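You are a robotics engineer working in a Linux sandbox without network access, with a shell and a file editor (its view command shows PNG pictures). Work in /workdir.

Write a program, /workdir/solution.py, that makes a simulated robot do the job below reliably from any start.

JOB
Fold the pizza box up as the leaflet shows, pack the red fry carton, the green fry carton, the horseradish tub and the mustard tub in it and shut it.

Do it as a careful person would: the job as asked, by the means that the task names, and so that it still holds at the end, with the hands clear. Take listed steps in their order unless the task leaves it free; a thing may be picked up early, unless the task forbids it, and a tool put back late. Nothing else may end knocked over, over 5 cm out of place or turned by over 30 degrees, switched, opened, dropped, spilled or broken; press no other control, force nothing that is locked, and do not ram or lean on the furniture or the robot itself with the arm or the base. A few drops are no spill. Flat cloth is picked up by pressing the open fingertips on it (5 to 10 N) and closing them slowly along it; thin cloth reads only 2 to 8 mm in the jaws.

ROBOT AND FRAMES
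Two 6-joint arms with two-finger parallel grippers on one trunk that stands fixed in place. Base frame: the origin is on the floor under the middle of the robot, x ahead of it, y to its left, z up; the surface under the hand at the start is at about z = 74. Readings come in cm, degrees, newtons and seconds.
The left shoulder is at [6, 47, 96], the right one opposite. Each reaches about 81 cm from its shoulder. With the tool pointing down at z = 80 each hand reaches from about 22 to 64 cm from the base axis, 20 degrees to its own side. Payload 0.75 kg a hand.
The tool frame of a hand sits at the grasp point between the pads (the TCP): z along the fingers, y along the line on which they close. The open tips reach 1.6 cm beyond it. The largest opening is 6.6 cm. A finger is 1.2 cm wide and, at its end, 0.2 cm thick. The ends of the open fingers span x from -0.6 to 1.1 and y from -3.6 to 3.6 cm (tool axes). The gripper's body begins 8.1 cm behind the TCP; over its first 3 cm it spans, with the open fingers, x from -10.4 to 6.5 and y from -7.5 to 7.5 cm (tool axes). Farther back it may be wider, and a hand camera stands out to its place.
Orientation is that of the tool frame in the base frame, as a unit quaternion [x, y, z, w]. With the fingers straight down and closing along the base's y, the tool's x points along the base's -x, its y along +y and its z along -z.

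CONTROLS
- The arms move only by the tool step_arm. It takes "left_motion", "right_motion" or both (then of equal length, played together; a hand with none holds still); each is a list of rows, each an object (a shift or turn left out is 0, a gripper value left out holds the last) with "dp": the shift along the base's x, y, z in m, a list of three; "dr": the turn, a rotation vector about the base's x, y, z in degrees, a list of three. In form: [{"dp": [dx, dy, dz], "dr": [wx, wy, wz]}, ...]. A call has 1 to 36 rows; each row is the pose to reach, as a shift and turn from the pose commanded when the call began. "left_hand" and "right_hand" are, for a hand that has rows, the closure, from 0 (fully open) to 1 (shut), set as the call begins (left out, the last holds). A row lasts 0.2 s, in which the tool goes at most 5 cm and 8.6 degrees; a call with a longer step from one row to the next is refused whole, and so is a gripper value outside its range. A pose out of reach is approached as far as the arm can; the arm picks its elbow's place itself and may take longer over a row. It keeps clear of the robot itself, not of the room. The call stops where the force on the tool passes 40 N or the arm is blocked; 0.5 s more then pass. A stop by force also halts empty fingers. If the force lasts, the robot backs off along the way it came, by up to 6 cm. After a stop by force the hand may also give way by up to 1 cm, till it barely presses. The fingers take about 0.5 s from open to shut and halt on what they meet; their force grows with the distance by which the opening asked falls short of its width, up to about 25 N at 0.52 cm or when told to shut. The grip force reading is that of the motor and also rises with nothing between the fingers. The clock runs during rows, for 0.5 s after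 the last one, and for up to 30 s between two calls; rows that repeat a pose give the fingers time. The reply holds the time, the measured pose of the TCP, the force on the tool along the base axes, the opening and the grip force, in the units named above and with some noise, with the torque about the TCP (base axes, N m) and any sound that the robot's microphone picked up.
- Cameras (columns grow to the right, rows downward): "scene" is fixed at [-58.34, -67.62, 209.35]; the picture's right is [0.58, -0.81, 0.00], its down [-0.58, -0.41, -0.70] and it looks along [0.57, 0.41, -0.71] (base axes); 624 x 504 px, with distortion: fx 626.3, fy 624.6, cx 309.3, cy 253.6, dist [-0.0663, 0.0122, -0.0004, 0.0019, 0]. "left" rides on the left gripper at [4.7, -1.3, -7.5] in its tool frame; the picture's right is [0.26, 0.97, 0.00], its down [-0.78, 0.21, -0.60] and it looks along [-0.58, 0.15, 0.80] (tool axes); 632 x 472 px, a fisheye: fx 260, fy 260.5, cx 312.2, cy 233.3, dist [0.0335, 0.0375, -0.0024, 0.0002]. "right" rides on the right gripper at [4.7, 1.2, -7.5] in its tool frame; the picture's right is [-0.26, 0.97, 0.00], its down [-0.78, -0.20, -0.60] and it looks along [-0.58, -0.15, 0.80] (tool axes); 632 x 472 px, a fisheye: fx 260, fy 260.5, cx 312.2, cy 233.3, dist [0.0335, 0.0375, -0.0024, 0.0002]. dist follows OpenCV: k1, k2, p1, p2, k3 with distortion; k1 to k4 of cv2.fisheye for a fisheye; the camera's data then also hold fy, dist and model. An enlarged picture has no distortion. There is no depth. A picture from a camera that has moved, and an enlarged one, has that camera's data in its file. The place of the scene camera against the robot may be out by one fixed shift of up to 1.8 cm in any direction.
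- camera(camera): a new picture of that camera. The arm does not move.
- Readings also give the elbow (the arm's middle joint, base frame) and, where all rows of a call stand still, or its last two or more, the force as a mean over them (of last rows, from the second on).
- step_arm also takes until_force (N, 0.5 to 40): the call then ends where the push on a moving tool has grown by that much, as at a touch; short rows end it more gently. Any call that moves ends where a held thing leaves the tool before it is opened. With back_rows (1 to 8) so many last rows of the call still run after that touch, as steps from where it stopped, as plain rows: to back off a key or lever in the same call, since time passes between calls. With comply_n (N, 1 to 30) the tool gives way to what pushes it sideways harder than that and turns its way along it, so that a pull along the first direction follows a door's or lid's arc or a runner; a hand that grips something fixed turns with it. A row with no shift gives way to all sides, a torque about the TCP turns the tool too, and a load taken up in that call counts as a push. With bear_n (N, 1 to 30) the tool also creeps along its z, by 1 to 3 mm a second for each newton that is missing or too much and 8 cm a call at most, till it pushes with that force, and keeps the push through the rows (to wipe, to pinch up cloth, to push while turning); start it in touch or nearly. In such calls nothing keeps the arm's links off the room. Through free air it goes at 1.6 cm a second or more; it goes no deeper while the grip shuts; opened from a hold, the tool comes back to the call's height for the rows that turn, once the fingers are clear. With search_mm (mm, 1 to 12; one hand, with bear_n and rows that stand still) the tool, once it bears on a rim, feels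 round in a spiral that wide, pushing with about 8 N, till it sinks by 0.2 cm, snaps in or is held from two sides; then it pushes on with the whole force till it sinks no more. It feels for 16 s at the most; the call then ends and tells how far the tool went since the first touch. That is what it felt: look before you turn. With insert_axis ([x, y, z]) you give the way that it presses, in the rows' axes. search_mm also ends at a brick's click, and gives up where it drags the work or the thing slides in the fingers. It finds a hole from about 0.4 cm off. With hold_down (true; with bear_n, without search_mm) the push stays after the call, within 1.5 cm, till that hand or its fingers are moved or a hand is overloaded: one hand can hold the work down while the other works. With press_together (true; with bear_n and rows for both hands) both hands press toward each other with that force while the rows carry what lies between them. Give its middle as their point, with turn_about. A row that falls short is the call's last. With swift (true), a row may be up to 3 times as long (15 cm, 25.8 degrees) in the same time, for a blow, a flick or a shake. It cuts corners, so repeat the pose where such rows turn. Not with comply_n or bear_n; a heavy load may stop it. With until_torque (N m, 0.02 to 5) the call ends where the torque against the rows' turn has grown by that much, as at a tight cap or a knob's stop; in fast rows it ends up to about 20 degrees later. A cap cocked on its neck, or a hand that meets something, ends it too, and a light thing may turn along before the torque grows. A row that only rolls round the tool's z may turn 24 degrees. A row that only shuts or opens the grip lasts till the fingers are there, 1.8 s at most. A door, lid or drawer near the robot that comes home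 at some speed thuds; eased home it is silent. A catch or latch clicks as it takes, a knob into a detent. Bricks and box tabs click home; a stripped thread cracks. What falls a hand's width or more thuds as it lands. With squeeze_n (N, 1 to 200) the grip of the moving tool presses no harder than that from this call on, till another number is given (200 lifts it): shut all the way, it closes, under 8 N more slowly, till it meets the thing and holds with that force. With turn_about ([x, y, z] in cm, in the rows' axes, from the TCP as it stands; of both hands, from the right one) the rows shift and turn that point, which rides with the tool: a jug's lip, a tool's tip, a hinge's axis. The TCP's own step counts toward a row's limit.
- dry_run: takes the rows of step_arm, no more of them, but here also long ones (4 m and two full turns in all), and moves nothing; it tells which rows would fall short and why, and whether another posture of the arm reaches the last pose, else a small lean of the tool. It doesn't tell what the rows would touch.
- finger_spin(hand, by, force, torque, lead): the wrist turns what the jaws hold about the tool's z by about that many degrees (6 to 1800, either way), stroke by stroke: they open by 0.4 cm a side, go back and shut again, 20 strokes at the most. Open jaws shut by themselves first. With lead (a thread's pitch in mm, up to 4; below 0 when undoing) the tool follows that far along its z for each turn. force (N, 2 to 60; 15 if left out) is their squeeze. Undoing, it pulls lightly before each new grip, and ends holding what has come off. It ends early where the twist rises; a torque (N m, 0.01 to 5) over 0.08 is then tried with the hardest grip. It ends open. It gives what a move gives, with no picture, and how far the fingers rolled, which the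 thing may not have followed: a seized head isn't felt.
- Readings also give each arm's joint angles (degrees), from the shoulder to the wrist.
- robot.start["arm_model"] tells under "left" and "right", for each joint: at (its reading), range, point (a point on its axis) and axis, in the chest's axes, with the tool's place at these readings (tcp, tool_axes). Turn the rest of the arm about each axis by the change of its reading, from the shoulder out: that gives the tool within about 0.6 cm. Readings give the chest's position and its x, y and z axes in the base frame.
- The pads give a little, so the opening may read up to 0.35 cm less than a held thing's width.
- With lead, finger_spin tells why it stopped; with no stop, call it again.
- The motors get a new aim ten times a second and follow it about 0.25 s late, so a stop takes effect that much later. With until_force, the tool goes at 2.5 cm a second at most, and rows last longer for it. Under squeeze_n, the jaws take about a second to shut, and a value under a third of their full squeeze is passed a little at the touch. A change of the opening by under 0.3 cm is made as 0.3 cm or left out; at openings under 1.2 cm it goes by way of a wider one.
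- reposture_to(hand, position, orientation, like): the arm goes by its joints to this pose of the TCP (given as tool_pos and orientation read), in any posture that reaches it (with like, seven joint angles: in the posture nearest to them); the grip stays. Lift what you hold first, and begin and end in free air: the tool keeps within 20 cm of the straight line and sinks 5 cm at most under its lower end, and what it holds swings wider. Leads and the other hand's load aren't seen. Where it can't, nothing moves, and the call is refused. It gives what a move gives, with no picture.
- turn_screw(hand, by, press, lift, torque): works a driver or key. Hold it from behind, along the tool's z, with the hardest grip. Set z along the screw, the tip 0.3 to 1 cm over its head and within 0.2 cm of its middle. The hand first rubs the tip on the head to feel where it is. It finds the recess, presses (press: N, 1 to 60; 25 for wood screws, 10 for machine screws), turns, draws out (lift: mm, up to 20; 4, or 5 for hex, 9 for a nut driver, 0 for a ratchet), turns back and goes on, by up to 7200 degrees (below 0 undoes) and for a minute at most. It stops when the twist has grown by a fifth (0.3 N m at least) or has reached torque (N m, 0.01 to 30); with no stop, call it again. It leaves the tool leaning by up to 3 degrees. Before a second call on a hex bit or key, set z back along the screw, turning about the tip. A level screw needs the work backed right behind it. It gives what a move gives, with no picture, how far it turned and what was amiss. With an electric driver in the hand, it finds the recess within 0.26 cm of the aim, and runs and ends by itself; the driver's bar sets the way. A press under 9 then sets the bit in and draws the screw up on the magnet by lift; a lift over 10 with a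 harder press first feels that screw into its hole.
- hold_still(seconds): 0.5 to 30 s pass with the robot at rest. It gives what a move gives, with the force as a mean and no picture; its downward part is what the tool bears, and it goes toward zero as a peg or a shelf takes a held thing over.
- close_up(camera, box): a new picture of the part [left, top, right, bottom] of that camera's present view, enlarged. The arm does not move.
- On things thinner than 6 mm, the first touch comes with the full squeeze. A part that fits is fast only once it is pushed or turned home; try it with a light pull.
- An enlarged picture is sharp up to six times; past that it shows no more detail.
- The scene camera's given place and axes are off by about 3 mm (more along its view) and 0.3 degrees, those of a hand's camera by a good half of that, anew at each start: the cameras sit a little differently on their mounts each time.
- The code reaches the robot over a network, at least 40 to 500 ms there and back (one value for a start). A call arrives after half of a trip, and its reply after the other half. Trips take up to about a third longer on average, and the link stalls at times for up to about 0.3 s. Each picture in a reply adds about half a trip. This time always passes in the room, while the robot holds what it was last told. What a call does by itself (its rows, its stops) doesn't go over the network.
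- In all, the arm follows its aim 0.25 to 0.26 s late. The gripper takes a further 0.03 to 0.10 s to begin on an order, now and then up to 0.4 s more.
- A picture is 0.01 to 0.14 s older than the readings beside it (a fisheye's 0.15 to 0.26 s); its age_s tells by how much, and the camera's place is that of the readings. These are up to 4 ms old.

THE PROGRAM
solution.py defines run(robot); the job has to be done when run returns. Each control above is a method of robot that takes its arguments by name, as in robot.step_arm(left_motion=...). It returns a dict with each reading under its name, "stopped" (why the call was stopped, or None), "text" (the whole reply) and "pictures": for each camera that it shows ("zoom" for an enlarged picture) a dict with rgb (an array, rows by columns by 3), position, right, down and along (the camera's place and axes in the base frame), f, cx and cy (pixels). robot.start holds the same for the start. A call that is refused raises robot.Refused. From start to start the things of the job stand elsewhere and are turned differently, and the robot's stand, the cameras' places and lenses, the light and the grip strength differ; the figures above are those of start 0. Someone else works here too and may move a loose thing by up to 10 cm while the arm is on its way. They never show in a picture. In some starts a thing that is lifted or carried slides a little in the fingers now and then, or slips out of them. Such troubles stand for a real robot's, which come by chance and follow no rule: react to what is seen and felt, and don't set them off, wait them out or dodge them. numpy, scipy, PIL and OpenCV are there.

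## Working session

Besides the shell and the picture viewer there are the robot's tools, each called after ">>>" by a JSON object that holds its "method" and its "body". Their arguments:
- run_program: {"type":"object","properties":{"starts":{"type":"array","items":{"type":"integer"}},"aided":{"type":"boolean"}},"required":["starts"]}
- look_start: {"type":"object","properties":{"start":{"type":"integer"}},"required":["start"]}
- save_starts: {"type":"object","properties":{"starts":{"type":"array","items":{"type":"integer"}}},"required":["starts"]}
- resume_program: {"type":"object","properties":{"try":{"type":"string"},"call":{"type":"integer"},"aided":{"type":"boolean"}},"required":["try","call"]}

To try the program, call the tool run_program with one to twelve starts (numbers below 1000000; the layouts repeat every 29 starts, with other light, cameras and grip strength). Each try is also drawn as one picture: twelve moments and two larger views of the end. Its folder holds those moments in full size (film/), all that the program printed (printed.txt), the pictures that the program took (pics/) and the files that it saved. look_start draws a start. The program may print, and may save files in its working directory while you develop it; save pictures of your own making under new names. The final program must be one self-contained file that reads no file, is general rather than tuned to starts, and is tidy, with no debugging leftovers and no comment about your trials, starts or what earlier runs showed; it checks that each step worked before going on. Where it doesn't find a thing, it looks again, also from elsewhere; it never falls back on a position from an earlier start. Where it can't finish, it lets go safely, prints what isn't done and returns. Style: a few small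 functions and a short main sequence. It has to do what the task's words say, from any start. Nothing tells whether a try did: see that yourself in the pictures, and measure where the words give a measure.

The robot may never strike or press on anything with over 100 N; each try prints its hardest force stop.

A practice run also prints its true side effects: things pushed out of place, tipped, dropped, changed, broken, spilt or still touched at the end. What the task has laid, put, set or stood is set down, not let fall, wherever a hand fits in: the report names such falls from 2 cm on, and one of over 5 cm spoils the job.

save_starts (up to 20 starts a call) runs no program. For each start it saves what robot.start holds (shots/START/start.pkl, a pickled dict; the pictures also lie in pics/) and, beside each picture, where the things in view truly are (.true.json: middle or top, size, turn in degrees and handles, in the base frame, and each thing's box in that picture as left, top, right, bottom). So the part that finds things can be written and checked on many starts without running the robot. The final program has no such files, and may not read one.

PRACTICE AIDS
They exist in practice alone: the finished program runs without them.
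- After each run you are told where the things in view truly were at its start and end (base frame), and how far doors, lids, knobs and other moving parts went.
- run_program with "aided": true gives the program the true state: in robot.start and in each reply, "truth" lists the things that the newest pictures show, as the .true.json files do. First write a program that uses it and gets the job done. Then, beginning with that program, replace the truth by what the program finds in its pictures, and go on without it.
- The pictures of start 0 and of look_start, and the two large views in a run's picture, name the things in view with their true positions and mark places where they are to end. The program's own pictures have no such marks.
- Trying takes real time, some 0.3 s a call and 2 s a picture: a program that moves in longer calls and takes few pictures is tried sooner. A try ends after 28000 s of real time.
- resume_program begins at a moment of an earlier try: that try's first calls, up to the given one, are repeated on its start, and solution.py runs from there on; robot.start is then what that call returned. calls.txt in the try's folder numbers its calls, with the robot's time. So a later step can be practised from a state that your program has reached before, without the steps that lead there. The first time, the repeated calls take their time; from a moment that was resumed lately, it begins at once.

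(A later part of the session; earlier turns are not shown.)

>>> {"method": "run_program", "body": {"starts": [7,24], "aided": true}}

```text
start 7: the program ran to its end; ended at 473 s after 176 calls; force stops 1, the hardest at 43 N; side effects: none; picture: runs/042_start7/film.png
truly, at the start (base frame, cm): pizza box middle [41.7, 9.4, 74.1], turned 177.0 degrees; red fry carton middle [42.0, -34.7, 75.2], turned 66.0 degrees; pizza box inside top [41.7, 9.3, 74.3], turned 177.0 degrees; green fry carton middle [73.6, -26.4, 75.2], turned -144.0 degrees; horseradish tub middle [42.8, 44.9, 75.3], turned 29.0 degrees; mustard tub middle [56.5, 46.0, 75.3], turned 98.0 degrees; pizza box right lid wing middle [29.8, -14.5, 74.1], turned to 0.0 degrees (shut 90.0, open 0.0); pizza box lid middle [40.6, -14.7, 74.1], turned to 0.0 degrees (shut 90.0, open 0.0); pizza box right back ear middle [29.4, -2.3, 74.1], turned to 0.0 degrees (shut 90.0, open 0.0); pizza box back wall middle [41.2, -2.9, 74.1], turned to -0.0 degrees (shut 90.0, open 0.0); pizza box right front ear middle [30.5, 22.2, 74.1], turned to -0.0 degrees (shut 90.0, open 0.0); pizza box right side middle [29.9, 10.0, 74.1], turned to 0.0 degrees (shut 90.0, open 0.0); pizza box lid flap middle [40.1, -26.0, 74.1], turned to 0.0 degrees (shut 90.0, open 0.0); pizza box front wall middle [42.3, 21.8, 74.1], turned to -0.0 degrees (shut 90.0, open 0.0); pizza box left lid wing middle [51.4, -15.5, 74.1], turned to 0.0 degrees (shut 90.0, open 0.0); pizza box wall top middle [42.4, 24.7, 74.1], turned to -0.0 degrees (shut 90.0, open 0.0)
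truly, at the end (base frame, cm): pizza box middle [41.7, 7.1, 74.1], turned -180.0 degrees; red fry carton middle [42.0, -35.0, 75.2], turned 68.0 degrees; pizza box inside top [41.7, 7.0, 74.3], turned -180.0 degrees; green fry carton middle [73.6, -26.4, 75.2], turned -144.0 degrees; horseradish tub middle [42.8, 44.9, 75.3], turned 29.0 degrees; mustard tub middle [56.5, 46.0, 75.3], turned 98.0 degrees; pizza box right side middle [29.9, 7.1, 74.4], turned to 6.1 degrees (shut 90.0, open 0.0); pizza box right front ear middle [29.9, 19.3, 74.4], turned to -0.0 degrees (shut 90.0, open 0.0); pizza box front wall middle [41.7, 19.5, 74.2], turned to 0.2 degrees (shut 90.0, open 0.0); pizza box back wall middle [41.7, -5.2, 74.2], turned to 0.0 degrees (shut 90.0, open 0.0); pizza box wall top middle [41.7, 22.4, 74.2], turned to -0.1 degrees (shut 90.0, open 0.0); pizza box right back ear middle [30.0, -5.2, 74.4], turned to -0.0 degrees (shut 90.0, open 0.0); pizza box left side middle [53.5, 7.2, 74.3], turned to 2.4 degrees (shut 90.0, open 0.0); pizza box inner wall middle [41.7, 25.4, 74.2], turned to -0.1 degrees (shut 90.0, open 0.0); pizza box left back ear middle [53.5, -5.1, 74.3], turned to 0.2 degrees (shut 90.0, open 0.0); pizza box left front ear middle [53.5, 19.4, 74.3], turned to -0.1 degrees (shut 90.0, open 0.0)
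truly, parts that move: pizza box right lid wing turns from 90 (shut) to 0 (open) degrees: 0 at the start, 0 to 0 on the way, 0 at the end; pizza box lid turns from 90 (shut) to 0 (open) degrees: 0 at the start, -0.2 to 0 on the way, -0.1 at the end; pizza box right back ear turns from 90 (shut) to 0 (open) degrees: 0 at the start, 0 to 0.1 on the way, -0 at the end; pizza box back wall turns from 90 (shut) to 0 (open) degrees: -0 at the start, -0 to 0.2 on the way, 0 at the end; pizza box right front ear turns from 90 (shut) to 0 (open) degrees: -0 at the start, -0.1 to -0 on the way, -0 at the end; pizza box right side turns from 90 (shut) to 0 (open) degrees: 0 at the start, 0 to 21.5 on the way, 6.1 at the end; pizza box lid flap turns from 90 (shut) to 0 (open) degrees: 0 at the start, 0 to 0 on the way, 0 at the end; pizza box front wall turns from 90 (shut) to 0 (open) degrees: -0 at the start, -0 to 0.4 on the way, 0.2 at the end
left [ 0.42  0.22 -0.34 -1.29  1.16  2.13  0.36 -0.03 -0.07  0.05 -0.01  0.08 -0.16 -0.04 -0.05]
right [ 0.94 -0.18 -0.15 -2.71  1.38 -1.39  0.19  0.26  0.02 -0.15  0.04  0.02 -0.01  0.07  0.07]
hold ((0, 6), 90, 35, 1)
STOP stopped in row 2 (left hand): the force on the tool passed its limit at 43 N (the readings are from after the

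start 24: the program ran to its end; ended at 266 s after 120 calls; force stops 4, the hardest at 40 N; side effects: none; picture: runs/042_start24/film.png
truly, at the start (base frame, cm): pizza box middle [39.2, 9.2, 74.1], turned 168.0 degrees; red fry carton middle [39.9, -34.8, 75.2], turned -78.0 degrees; pizza box inside top [39.2, 9.0, 74.3], turned 168.0 degrees; green fry carton middle [66.6, -32.6, 75.2], turned 164.0 degrees; horseradish tub middle [51.6, 45.3, 75.3], turned 72.0 degrees; mustard tub middle [32.6, 43.8, 75.3], turned -73.0 degrees; pizza box lid middle [34.0, -14.4, 74.1], turned to 0.0 degrees (shut 90.0, open 0.0); pizza box back wall middle [36.6, -2.9, 74.1], turned to -0.0 degrees (shut 90.0, open 0.0); pizza box right lid wing middle [23.4, -12.4, 74.1], turned to 0.0 degrees (shut 90.0, open 0.0); pizza box right back ear middle [25.1, -0.2, 74.1], turned to 0.0 degrees (shut 90.0, open 0.0); pizza box left lid wing middle [44.5, -17.1, 74.1], turned to 0.0 degrees (shut 90.0, open 0.0); pizza box left back ear middle [48.1, -5.3, 74.1], turned to 0.0 degrees (shut 90.0, open 0.0); pizza box inner wall middle [43.2, 27.0, 74.1], turned to -0.0 degrees (shut 90.0, open 0.0); pizza box wall top middle [42.5, 24.1, 74.1], turned to -0.0 degrees (shut 90.0, open 0.0); pizza box lid flap middle [31.6, -25.5, 74.1], turned to 0.0 degrees (shut 90.0, open 0.0); pizza box front wall middle [41.9, 21.2, 74.1], turned to -0.0 degrees (shut 90.0, open 0.0)
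truly, at the end (base frame, cm): pizza box middle [45.9, 3.8, 74.1], turned 154.0 degrees; red fry carton middle [39.9, -34.8, 75.2], turned -78.0 degrees; pizza box inside top [45.8, 3.6, 74.3], turned 154.0 degrees; green fry carton middle [66.6, -32.6, 75.2], turned 164.0 degrees; horseradish tub middle [51.6, 45.3, 75.3], turned 72.0 degrees; mustard tub middle [32.6, 43.8, 75.3], turned -73.0 degrees; pizza box right side middle [35.3, 9.0, 74.2], turned to 0.1 degrees (shut 90.0, open 0.0); pizza box right front ear middle [40.8, 20.0, 74.2], turned to 0.5 degrees (shut 90.0, open 0.0); pizza box front wall middle [51.4, 14.8, 74.2], turned to 0.0 degrees (shut 90.0, open 0.0); pizza box wall top middle [52.7, 17.5, 74.2], turned to -0.1 degrees (shut 90.0, open 0.0); pizza box right back ear middle [29.9, -2.0, 74.2], turned to 0.6 degrees (shut 90.0, open 0.0); pizza box back wall middle [40.4, -7.3, 74.1], turned to -0.0 degrees (shut 90.0, open 0.0); pizza box inner wall middle [54.0, 20.1, 74.2], turned to -0.0 degrees (shut 90.0, open 0.0); pizza box left side middle [56.5, -1.5, 74.2], turned to 0.2 degrees (shut 90.0, open 0.0); pizza box left back ear middle [51.0, -12.5, 74.2], turned to 0.3 degrees (shut 90.0, open 0.0); pizza box left front ear middle [61.9, 9.5, 74.2], turned to 0.2 degrees (shut 90.0, open 0.0)
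truly, parts that move: pizza box lid turns from 90 (shut) to 0 (open) degrees: 0 at the start, -0.2 to 0 on the way, -0 at the end; pizza box back wall turns from 90 (shut) to 0 (open) degrees: -0 at the start, -0 to 0.2 on the way, -0 at the end; pizza box right lid wing turns from 90 (shut) to 0 (open) degrees: 0 at the start, 0 to 0.2 on the way, 0.2 at the end; pizza box right back ear turns from 90 (shut) to 0 (open) degrees: 0 at the start, 0 to 0.7 on the way, 0.6 at the end; pizza box left lid wing turns from 90 (shut) to 0 (open) degrees: 0 at the start, 0 to 0 on the way, 0 at the end; pizza box left back ear turns from 90 (shut) to 0 (open) degrees: 0 at the start, 0 to 0.3 on the way, 0.3 at the end; pizza box inner wall turns from 90 (shut) to 0 (open) degrees: -0 at the start, -0 to -0 on the way, -0 at the end; pizza box wall top turns from 90 (shut) to 0 (open) degrees: -0 at the start, -0.1 to -0 on the way, -0.1 at the end
left [-0.43  0.41 -0.16  0.43 -1.26 -1.93 -0.66 -0.    0.23 -0.05  0.01 -0.05  0.16 -0.05 -0.03]
right [-0.01  0.01 -0.37  1.35  0.57  2.    0.43 -0.38 -0.23  0.17  0.08  0.13 -0.15  0.1   0.06]
hold ((0, 6), 105, 25, 1)
STOP stopped in row 2 (left hand): the force on the tool passed its limit at 40 N (the readings are from after the 
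STOP stopped in row 2 (left hand): the force on the tool passed its limit at 40 N (the readings are from after the 
STOP stopped in row 2 (left hand): the force on the tool passed its limit at 40 N (the readings are from after the 
STOP stopped in row 2 (left hand): the force on the tool passed its limit at 40 N (the readings are from after the
```

```bash
cd /workdir/runs; for d in 042_*; do echo $d; sort -s -k1,1 $d/res.txt; done
```

```text
042_start24
S+ H 9 15 t 0 [0d o0.33,-0.08 i-0.22,0.16 Fz23] [0d o0.05,-0.06 i-0.15,0.17 Fz24] [6d o0.06,-0.10 i-0.15,0.16 Fz25] [15d o0.04,-0.15 i-0.16,0.15 Fz25]
S+ P 9 15 t 0 [0d o0.68,-0.05 i-0.54,0.16 Fz21] [0d o0.02,-0.02 i-0.57,0.21 Fz19] [6d o0.06,-0.03 i-0.55,0.22 Fz20] [14d o0.09,-0.11 i-0.52,0.17 Fz21]
S+ H 12 20 t 0 [0d o0.09,-0.08 i-0.57,0.25 Fz18] [0d o0.03,-0.06 i-0.30,0.21 Fz23] [6d o0.02,-0.08 i-0.30,0.21 Fz23] [14d o-0.01,-0.09 i-0.31,0.22 Fz23]
S+ P 12 20 t 0 [1d o0.58,-0.04 i-0.59,0.22 Fz29] [0d o0.03,-0.07 i-0.53,0.18 Fz24] [7d o0.04,-0.08 i-0.50,0.20 Fz24] [15d o0.06,-0.16 i-0.47,0.14 Fz25]
S+ H 15 24 t 0 [0d o0.17,-0.08 i-0.52,0.21 Fz26] [0d o0.08,-0.08 i-0.33,0.18 Fz28] [6d o0.06,-0.11 i-0.36,0.17 Fz28] [14d o0.04,-0.16 i-0.35,0.16 Fz28]
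S+ P 15 24 t 0 [0d o0.81,-0.03 i-0.42,0.16 Fz29] [0d o0.00,0.03 i-0.50,0.21 Fz25] [6d o-0.01,-0.00 i-0.51,0.20 Fz25] [14d o0.05,-0.02 i-0.45,0.22 Fz26]
S+ H 12 15 t 0 [0d o0.05,-0.11 i-0.56,0.27 Fz13] [0d o-0.02,-0.12 i-0.18,0.17 Fz14] [6d o0.10,-0.20 i-0.04,0.12 Fz16] [14d o0.03,-0.12 i-0.06,0.19 Fz16]
S+ P 12 15 t 0 [0d o0.51,-0.03 i-0.72,0.14 Fz17] [-0d o-0.01,-0.01 i-0.60,0.20 Fz15] [6d o0.03,-0.06 i-0.54,0.16 Fz14] [14d o-0.03,-0.08 i-0.54,0.12 Fz18]
S+ H 9 20 t 0 [0d o0.10,-0.14 i-0.59,0.16 Fz17] [0d o0.05,-0.13 i-0.43,0.13 Fz20] [6d o-0.03,-0.11 i-0.49,0.16 Fz20] [14d o-0.00,-0.09 i-0.47,0.21 Fz23]
S+ P 9 20 t -5 [0d o0.78,0.02 i-0.45,0.17 Fz24] [0d o0.02,-0.05 i-0.45,0.15 Fz26] [6d o0.05,-0.09 i-0.41,0.12 Fz25] [14d o-0.05,-0.08 i-0.48,0.15 Fz26]
S- H 9 15 t 10 [0d o0.10,0.03 i-0.46,0.19 Fz12] [0d o-0.15,0.03 i-0.49,0.20 Fz14] [6d o-0.26,0.00 i-0.58,0.17 Fz10] [14d o-0.33,0.05 i-0.67,0.19 Fz10]
S- P 9 15 t 10 [0d o0.35,-0.08 i-0.90,0.12 Fz19] [-0d o-0.23,-0.06 i-0.85,0.14 Fz11] [6d o-0.15,0.01 i-0.73,0.20 Fz13] [0d o-0.70,1.20 i-0.81,0.19 Fz15]
S- H 12 20 t 10 [0d o-0.03,-0.03 i-0.58,0.16 Fz21] [0d o-0.21,0.00 i-0.55,0.20 Fz20] [7d o-0.23,-0.01 i-0.56,0.20 Fz18] [14d o-0.32,0.01 i-0.65,0.18 Fz19]
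no reach
no reach
no reach
no reach
no reach
no reach
no reach
042_start7
S+ H 9 15 t 0 [2d o-0.13,-0.43 i-0.82,-0.01 Fz18] [2d o-0.21,-0.40 i-0.86,0.02 Fz20] [8d o-0.21,-0.39 i-0.85,0.03 Fz20] [17d o-0.25,-0.34 i-0.86,0.06 Fz23]
S+ P 9 15 t 0 [2d o0.66,-0.33 i-0.61,0.01 Fz19] [2d o-0.13,-0.33 i-0.55,0.00 Fz19] [8d o-0.15,-0.33 i-0.55,0.02 Fz22] [16d o-0.22,-0.26 i-0.62,0.05 Fz23]
S+ H 12 20 t 0 [4d o-0.15,-0.59 i-0.76,-0.03 Fz24] [4d o-0.24,-0.56 i-0.82,0.00 Fz25] [10d o-0.25,-0.53 i-0.81,0.03 Fz26] [18d o-0.25,-0.52 i-0.79,0.03 Fz28]
S+ P 12 20 t 0 [3d o0.75,-0.42 i-0.50,-0.02 Fz25] [3d o-0.13,-0.40 i-0.52,-0.03 Fz25] [9d o-0.19,-0.35 i-0.56,0.01 Fz26] [17d o-0.24,-0.32 i-0.58,0.01 Fz28]
S+ H 15 24 t 0 [4d o-0.15,-0.65 i-0.78,0.06 Fz23] [4d o-0.19,-0.71 i-0.78,-0.02 Fz25] [11d o-0.22,-0.64 i-0.79,0.06 Fz24] [19d o-0.27,-0.62 i-0.81,0.06 Fz30]
S+ P 15 24 t 0 [4d o0.60,-0.54 i-0.60,0.02 Fz29] [4d o-0.17,-0.50 i-0.48,0.04 Fz30] [10d o-0.17,-0.54 i-0.45,-0.01 Fz30] [17d o-0.22,-0.45 i-0.51,0.08 Fz32]
S+ H 12 15 t 0 [5d o-0.19,-0.77 i-0.81,0.05 Fz17] [6d o-0.19,-0.77 i-0.74,0.05 Fz17] [12d o-0.22,-0.75 i-0.76,0.08 Fz17] [21d o-0.28,-0.72 i-0.81,0.09 Fz18]
S+ P 12 15 t 0 [5d o0.50,-0.70 i-0.72,-0.00 Fz18] [5d o-0.17,-0.63 i-0.68,0.03 Fz17] [11d o-0.23,-0.65 i-0.71,0.00 Fz18] [19d o-0.23,-0.56 i-0.71,0.09 Fz20]
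S+ H 9 20 t 0 [7d o-0.14,-0.93 i-0.76,0.00 Fz21] [7d o-0.25,-0.93 i-0.82,-0.00 Fz23] [13d o-0.29,-0.88 i-0.82,0.03 Fz22] [22d o-0.26,-0.83 i-0.79,0.07 Fz25]
S+ P 9 20 t 0 [5d o0.71,-0.72 i-0.51,0.03 Fz25] [5d o-0.28,-0.67 i-0.57,0.00 Fz25] [11d o-0.27,-0.64 i-0.54,0.03 Fz25] [19d o-0.22,-0.58 i-0.48,0.09 Fz26]
S- H 9 15 t 5 [0d o0.02,-0.26 i-0.78,0.02 Fz10] [0d o-0.03,-0.21 i-0.80,0.06 Fz10] [6d o0.00,-0.25 i-0.74,0.04 Fz10] [15d o-0.13,-0.22 i-0.89,0.05 Fz10]
S- P 9 15 t 5 [0d o0.37,-0.21 i-0.90,-0.02 Fz16] [0d o-0.09,-0.17 i-0.97,0.03 Fz8] [6d o0.03,-0.11 i-0.85,0.10 Fz8] [15d o-0.01,-0.11 i-0.87,0.11 Fz9]
S- H 12 20 t 0 [1d o-0.10,-0.35 i-0.89,-0.03 Fz11] [0d o-0.05,-0.34 i-0.79,-0.01 Fz11] [6d o-0.03,-0.32 i-0.75,0.01 Fz12] [15d o-0.11,-0.25 i-0.79,0.08 Fz13]
S- P 12 20 t 0 [1d o0.49,-0.31 i-0.78,-0.02 Fz23] [2d o-0.11,-0.28 i-0.81,0.04 Fz14] [7d o-0.02,-0.33 i-0.69,-0.00 Fz14] [16d o-0.16,-0.30 i-0.81,0.01 Fz14]
S- H 15 24 t 0 [1d o0.05,-0.44 i-0.77,-0.03 Fz18] [1d o-0.04,-0.39 i-0.66,0.01 Fz19] [7d o-0.14,-0.41 i-0.74,0.00 Fz19] [14d o-0.12,-0.36 i-0.70,0.04 Fz21]
S- P 15 24 t 0 [2d o0.42,-0.35 i-0.85,-0.03 Fz32] [2d o-0.02,-0.29 i-0.85,0.04 Fz21] [7d o-0.11,-0.38 i-0.92,-0.05 Fz22] [16d o-0.15,-0.35 i-0.93,-0.01 Fz23]
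S- H 12 15 t 0 [2d o-0.01,-0.36 i-0.65,0.10 Fz9] [2d o-0.13,-0.39 i0.20,0.04 Fz10] [7d o-0.07,-0.41 i0.36,0.05 Fz9] [14d o0.01,-0.44 i0.44,0.07 Fz11]
S- P 12 15 t 0 [2d o0.74,-0.35 i-0.52,0.06 Fz15] [2d o-0.16,-0.43 i-0.55,-0.02 Fz12] [7d o-0.05,-0.35 i-0.41,0.06 Fz11] [16d o-0.17,-0.39 i-0.51,0.02 Fz11]
S- H 9 20 t 5 [2d o0.02,-0.37 i-0.60,0.08 Fz18] [2d o-0.04,-0.41 i-0.63,0.03 Fz18] [8d o-0.06,-0.44 i-0.63,0.03 Fz18] [16d o-0.11,-0.44 i-0.63,0.02 Fz19]
S- P 9 20 t 5 [2d o0.35,-0.41 i-0.90,-0.02 Fz26] [2d o-0.09,-0.36 i-0.91,0.03 Fz17] [8d o-0.02,-0.36 i-0.84,0.04 Fz18] [16d o-0.03,-0.33 i-0.84,0.09 Fz18]
```

```bash
cd /workdir/s && ls -la && wc -l *.py && cat a_geo.py b_arm.py
```

```text
total 2716
drwxr-xr-x 3 agent agent    4096 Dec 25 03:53 .
drwxr-xr-x 9 agent agent    4096 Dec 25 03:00 ..
-rw-r--r-- 1 agent agent 2687442 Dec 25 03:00 a.png
-rw-r--r-- 1 agent agent    1851 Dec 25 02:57 a_geo.py
-rw-r--r-- 1 agent agent    8469 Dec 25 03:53 b_arm.py
-rw-r--r-- 1 agent agent    3014 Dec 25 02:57 c_box.py
-rw-r--r-- 1 agent agent    1072 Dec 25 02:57 d_cam.py
-rw-r--r-- 1 agent agent    4735 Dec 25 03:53 dev.py
-rw-r--r-- 1 agent agent    4356 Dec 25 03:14 e_move.py
-rw-r--r-- 1 agent agent    8278 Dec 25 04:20 f_fold.py
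-rw-r--r-- 1 agent agent    1889 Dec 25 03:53 fake.py
-rw-r--r-- 1 agent agent     423 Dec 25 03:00 lib.py
-rwxr-xr-x 1 agent agent     209 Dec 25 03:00 mk.sh
drwxr-xr-x 2 agent agent    4096 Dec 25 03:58 st
-rw-r--r-- 1 agent agent     281 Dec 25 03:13 t.py
-rw-r--r-- 1 agent agent     387 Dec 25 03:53 x1.py
-rw-r--r-- 1 agent agent    2187 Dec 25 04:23 x2.py
   68 a_geo.py
  162 b_arm.py
   63 c_box.py
   24 d_cam.py
   76 dev.py
   90 e_move.py
  170 f_fold.py
   39 fake.py
    9 lib.py
    4 t.py
   12 x1.py
   36 x2.py
  753 total
"""Folds a pizza box, packs two fry cartons and two sauce tubs in it and shuts it (cm, degrees, newtons)."""
from itertools import product

import cv2
import numpy as np
from scipy.ndimage import map_coordinates
from scipy.optimize import least_squares
from scipy.spatial.distance import cdist
from scipy.spatial.transform import Rotation

TABLE = 74.0
X, Y, Z = np.eye(3)


class Failed(Exception):
    """A step could not be done."""


# ---------------------------------------------------------------- poses

def turn(vector):
    return cv2.Rodrigues(np.radians(np.asarray(vector, float)))[0]


def unit(vector):
    return np.asarray(vector, float) / np.linalg.norm(vector)


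def pose(place=(0, 0, 0), axes=np.eye(3)):
    T = np.eye(4)
    T[:3, :3], T[:3, 3] = axes, place
    return T


def inv(T):
    return pose(-T[:3, :3].T @ T[:3, 3], T[:3, :3].T)


def carry(T, points):
    return np.asarray(points, float) @ T[:3, :3].T + T[:3, 3]


def gap(A, B):
    """The shift and the turn that lead from pose A to pose B."""
    return np.r_[B[:3, 3] - A[:3, 3], Rotation.from_matrix(B[:3, :3] @ A[:3, :3].T).as_rotvec(degrees=True)]


def nudge(T, step):
    return pose(T[:3, 3] + step[:3], turn(step[3:]) @ T[:3, :3])


def shifted(T, shift):
    return pose(T[:3, 3] + shift, T[:3, :3])


def arc(radius, angle, along=0.0):
    """A point in a crease's frame: x is the panel lying flat, z its inner side, y runs along the crease."""
    return np.array([radius * np.cos(np.radians(angle)), along, radius * np.sin(np.radians(angle))])


def hand(tip, pointing, closing, offset=0.0):
    """The tool pose that has the fingertip at tool y = offset on the given point."""
    z = unit(pointing)
    y = unit(closing - z * np.dot(closing, z))
    axes = np.array([np.cross(y, z), y, z]).T
    return pose(tip - axes @ (0.27, offset, 1.6), axes)


# ---------------------------------------------------------------- arms

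JOINTS = [0, 1, 3, 4, 5, 6]
UPPER, FORE, TOOL = np.array([5.95, 0, 30]), 30.0, 20.0
FRICTION = np.array([0.3, 0.5, 0.45, 0.17, 0.18, 0.33])
STIFFNESS = np.array([100.0, 400, 400, 30, 65, 18])
SAG = np.array([0, 0.9, 0.45, 0, 0, 0])
OPEN = 6.6
FINGER = np.array([(.3, .3, 1, .6), (.3, .55, -.1, .8), (-.2, .85, -1.4, .9), (.9, .85, -1.4, .9), (-.7, 1.3, -3.2, 1.1),
                   (1.3, 1.3, -3.2, 1.1), (-1.2, 1.7, -5.5, 1.4), (1.6, 1.7, -5.5, 1.4)])
PALM = np.array([(x, y, -9, 1.9) for x in (-2.2, 1.4) for y in (-6, -3, 0, 3, 6)] + [
    (5, 0, -7.6, 1.7), (-5.5, 0, -11.5, 1.8), (-9, 0, -11.8, 3), (0, 0, -12, 3), (0, 0, -16, 3.5), (0, 0, -20, 3.6)])
FINGERS = 2 * len(FINGER)


class Arm:
    """Kinematics of one arm, with what has been learnt of its reading errors and its sag."""

    def __init__(self, name, start):
        model, camera = start['arm_model'][name], start['pictures'][name]
        self.name, self.sign = name, (-1 if name == 'left' else 1)
        self.shoulder = np.add(model['point'][1], start['chest position'])
        self.limits = np.array(model['range'])[JOINTS]
        self.q = np.array(model['at'])[JOINTS]
        self.goal = self.q.copy()
        self.error = np.zeros(15)
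        self.bias, self.slack, self.push = -SAG, np.zeros(6), np.zeros(3)
        self.width, self.force, self.adrift = OPEN, np.zeros(3), False
        self.sent = pose(self.chain(self.q + self.bias)[0][:3, 3], np.diag([-1.0, 1, -1]))
        self.mount = inv(self.chain(self.q)[0]) @ camera_pose(camera)

    def chain(self, q):
        """The tool's pose, the joints' axes and a point on each."""
        upper = turn(Z * self.sign * q[0]) @ turn(Y * q[1])
        fore = upper @ turn(Y * q[2]) @ turn(Z * self.sign * q[3])
        tool = fore @ turn(Y * q[4]) @ turn(Z * self.sign * q[5])
        elbow = self.shoulder + upper @ UPPER
        wrist = elbow + FORE * fore[:, 2]
        axes = [Z * self.sign, upper[:, 1], upper[:, 1], fore[:, 2] * self.sign, fore[:, 1], tool[:, 2] * self.sign]
        return pose(wrist + TOOL * tool[:, 2], tool), np.array(axes), np.array([self.shoulder] * 2 + [elbow] + [wrist] * 3)

    def tool(self, q=None, error=None):
        error = self.error if error is None else error
        return shifted(self.chain((self.q if q is None else q) + error[:6])[0], error[6:9])

    def eye(self, q=None, error=None):
        error = self.error if error is None else error
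        return self.tool(q, error) @ self.mount @ pose(error[9:12], turn(error[12:]))

    def solve(self, T, near=None, margin=1.5):
        """The joint readings for a tool pose, or None where it is out of reach."""
        wrist = T[:3, 3] - TOOL * T[:3, 2] - self.error[6:9] - self.shoulder
        upper, crook = np.linalg.norm(UPPER), np.arctan2(UPPER[0], UPPER[2])
        cosine = (wrist @ wrist - upper ** 2 - FORE ** 2) / (2 * upper * FORE)
        if abs(cosine) > np.cos(np.radians(3.5 * margin)):
            return None
        bend, swing = np.arccos(cosine), np.arctan2(wrist[1], wrist[0])
        rise = np.arctan2(np.hypot(*wrist[:2]), wrist[2]) - np.arctan2(FORE * np.sin(bend), upper + FORE * cosine) - crook
        M = (turn(Z * np.degrees(swing)) @ turn(Y * np.degrees(rise + bend + crook))).T @ T[:3, :3]
        found = [np.degrees([self.sign * swing, rise, bend + crook, self.sign * np.arctan2(s * M[1, 2], s * M[0, 2]),
                             s * np.arccos(np.clip(M[2, 2], -1, 1)), self.sign * np.arctan2(s * M[2, 1], -s * M[2, 0])])
                 - self.error[:6] for s in (1, -1)]
        q = found[0] if near is None else min(found, key=lambda q: abs(q[3] - near[3]))
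        return q if np.all((q > self.limits[:, 0] + margin) & (q < self.limits[:, 1] - margin)) else None

    def spheres(self, q=None, width=None):
        """Fingers, hand and forearm as spheres (x, y, z, radius), the fingers first."""
        T, _, points = self.chain((self.goal if q is None else q) + self.error[:6])
        finger = FINGER + [0, (self.width if width is None else width) / 2, 0, 0]
        parts = np.r_[finger, finger * [1, -1, 1, 1], PALM]
        fore = points[3] + np.linspace(0.15, 1, 7)[:, None] * (points[2] - points[3])
        return np.c_[np.r_[carry(T, parts[:, :3]), fore] + self.error[6:9], np.r_[parts[:, 3], [3.6] * 7]]

    def plan(self, way, speed=3.0, spin=6.0):
        """Steps (joint readings, push) through tool poses, each of which may come paired with a push."""
        T0, push0, q, steps = self.tool(self.goal), self.push, self.goal, []
        for stop in way:
            T, push = stop if isinstance(stop, tuple) else (stop, np.zeros(3))
            d = gap(T0, T)
            n = int(np.ceil(max(np.linalg.norm(d[:3]) / speed, np.linalg.norm(d[3:]) / spin, np.linalg.norm(push - push0) / 3, 0.1)))
            for share in np.arange(1, n + 1) / n:
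                last, q = q, self.solve(nudge(T0, d * share), q)
                if q is None or np.abs(q - last).max() > 60:
                    raise Failed(f'the {self.name} arm cannot reach {T[:3, 3].round()}')
                steps.append((q, push0 + (push - push0) * share))
            T0, push0 = T, push
        return steps

    def rows(self, steps):
        """Rows for step_arm that lead the joints by their sag, their friction and the strain of the push."""
        rows, first = [], self.sent
        for q, self.push in steps:
            self.slack = np.clip(self.slack + (q - self.goal) / 0.1, -1, 1)
            self.goal = q
            T, axes, points = self.chain(q)
            strain = np.cross(axes, carry(T, 1.6 * Z) - points) @ self.push / STIFFNESS
            self.sent = self.chain(q + self.bias + FRICTION * self.slack + strain)[0]
            d = gap(first, self.sent)
            rows.append({'dp': (d[:3] / 100).tolist(), 'dr': d[3:].tolist()})
        return rows

    def learn(self):
        self.bias = np.clip(self.bias + np.clip(self.goal - self.q, -1, 1), -SAG - 1.5, 1.5 - SAG)
        self.goal = self.q.copy()


class Rig:
    """The robot's calls, keeping both arms' state up to date."""

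    def __init__(self, robot):
        self.robot = robot
        self.arms = [Arm(name, robot.start) for name in ('left', 'right')]
        self.note(robot.start)

    def other(self, arm):
        return self.arms[arm is self.arms[0]]

    def note(self, reply):
        for arm in self.arms:
            arm.q = np.array(reply[arm.name + '_joint angles'])[JOINTS]
            arm.force = np.array(reply[arm.name + '_wrist_force'])
            arm.width = reply[arm.name + '_finger_gap']
        return reply

    def look(self, camera):
        return self.robot.camera(camera=camera)['pictures'][camera]

    def play(self, paths, grips={}, rest=0, **options):
        """Runs planned steps of one or both arms; tells whether they ran to their end."""
        count = max(map(len, paths.values())) + rest
        for first in range(0, count, 36):
            for arm, steps in paths.items():
                options[arm.name + '_motion'] = arm.rows((steps + steps[-1:] * count)[first:min(count, first + 36)])
                if arm in grips:
                    options[arm.name + '_hand'] = float(np.clip(1 - grips[arm] / OPEN, 0, 1))
            reply = self.note(self.robot.step_arm(**options))
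            if reply['stopped']:
                for arm in paths:
                    arm.goal, arm.sent, arm.push, arm.adrift = arm.q.copy(), arm.chain(arm.q)[0], np.zeros(3), True
                return False
        return True

    def move(self, arm, way, speed=3.0, spin=6.0, grip=None, **options):
        return self.play({arm: arm.plan(way, speed, spin)}, {} if grip is None else {arm: grip}, **options)

    def resume(self, arm):
        """A stop leaves the commanded pose unknown; this sets it anew, in free air."""
        arm.rows([(arm.q, np.zeros(3))])
        self.note(self.robot.reposture_to(hand=arm.name, position=arm.sent[:3, 3].tolist(),
                                          orientation=Rotation.from_matrix(arm.sent[:3, :3]).as_quat().tolist()))
        arm.adrift = False

    def settle(self, arm, T, within=0.12):
        """Brings the tool onto T in free air by its readings."""
        for _ in range(2):
            arm.learn()
            if np.linalg.norm(arm.tool()[:3, 3] - T[:3, 3]) < within:
                return
            self.move(arm, [T], 1.5, 3, rest=1)
        arm.learn()
```

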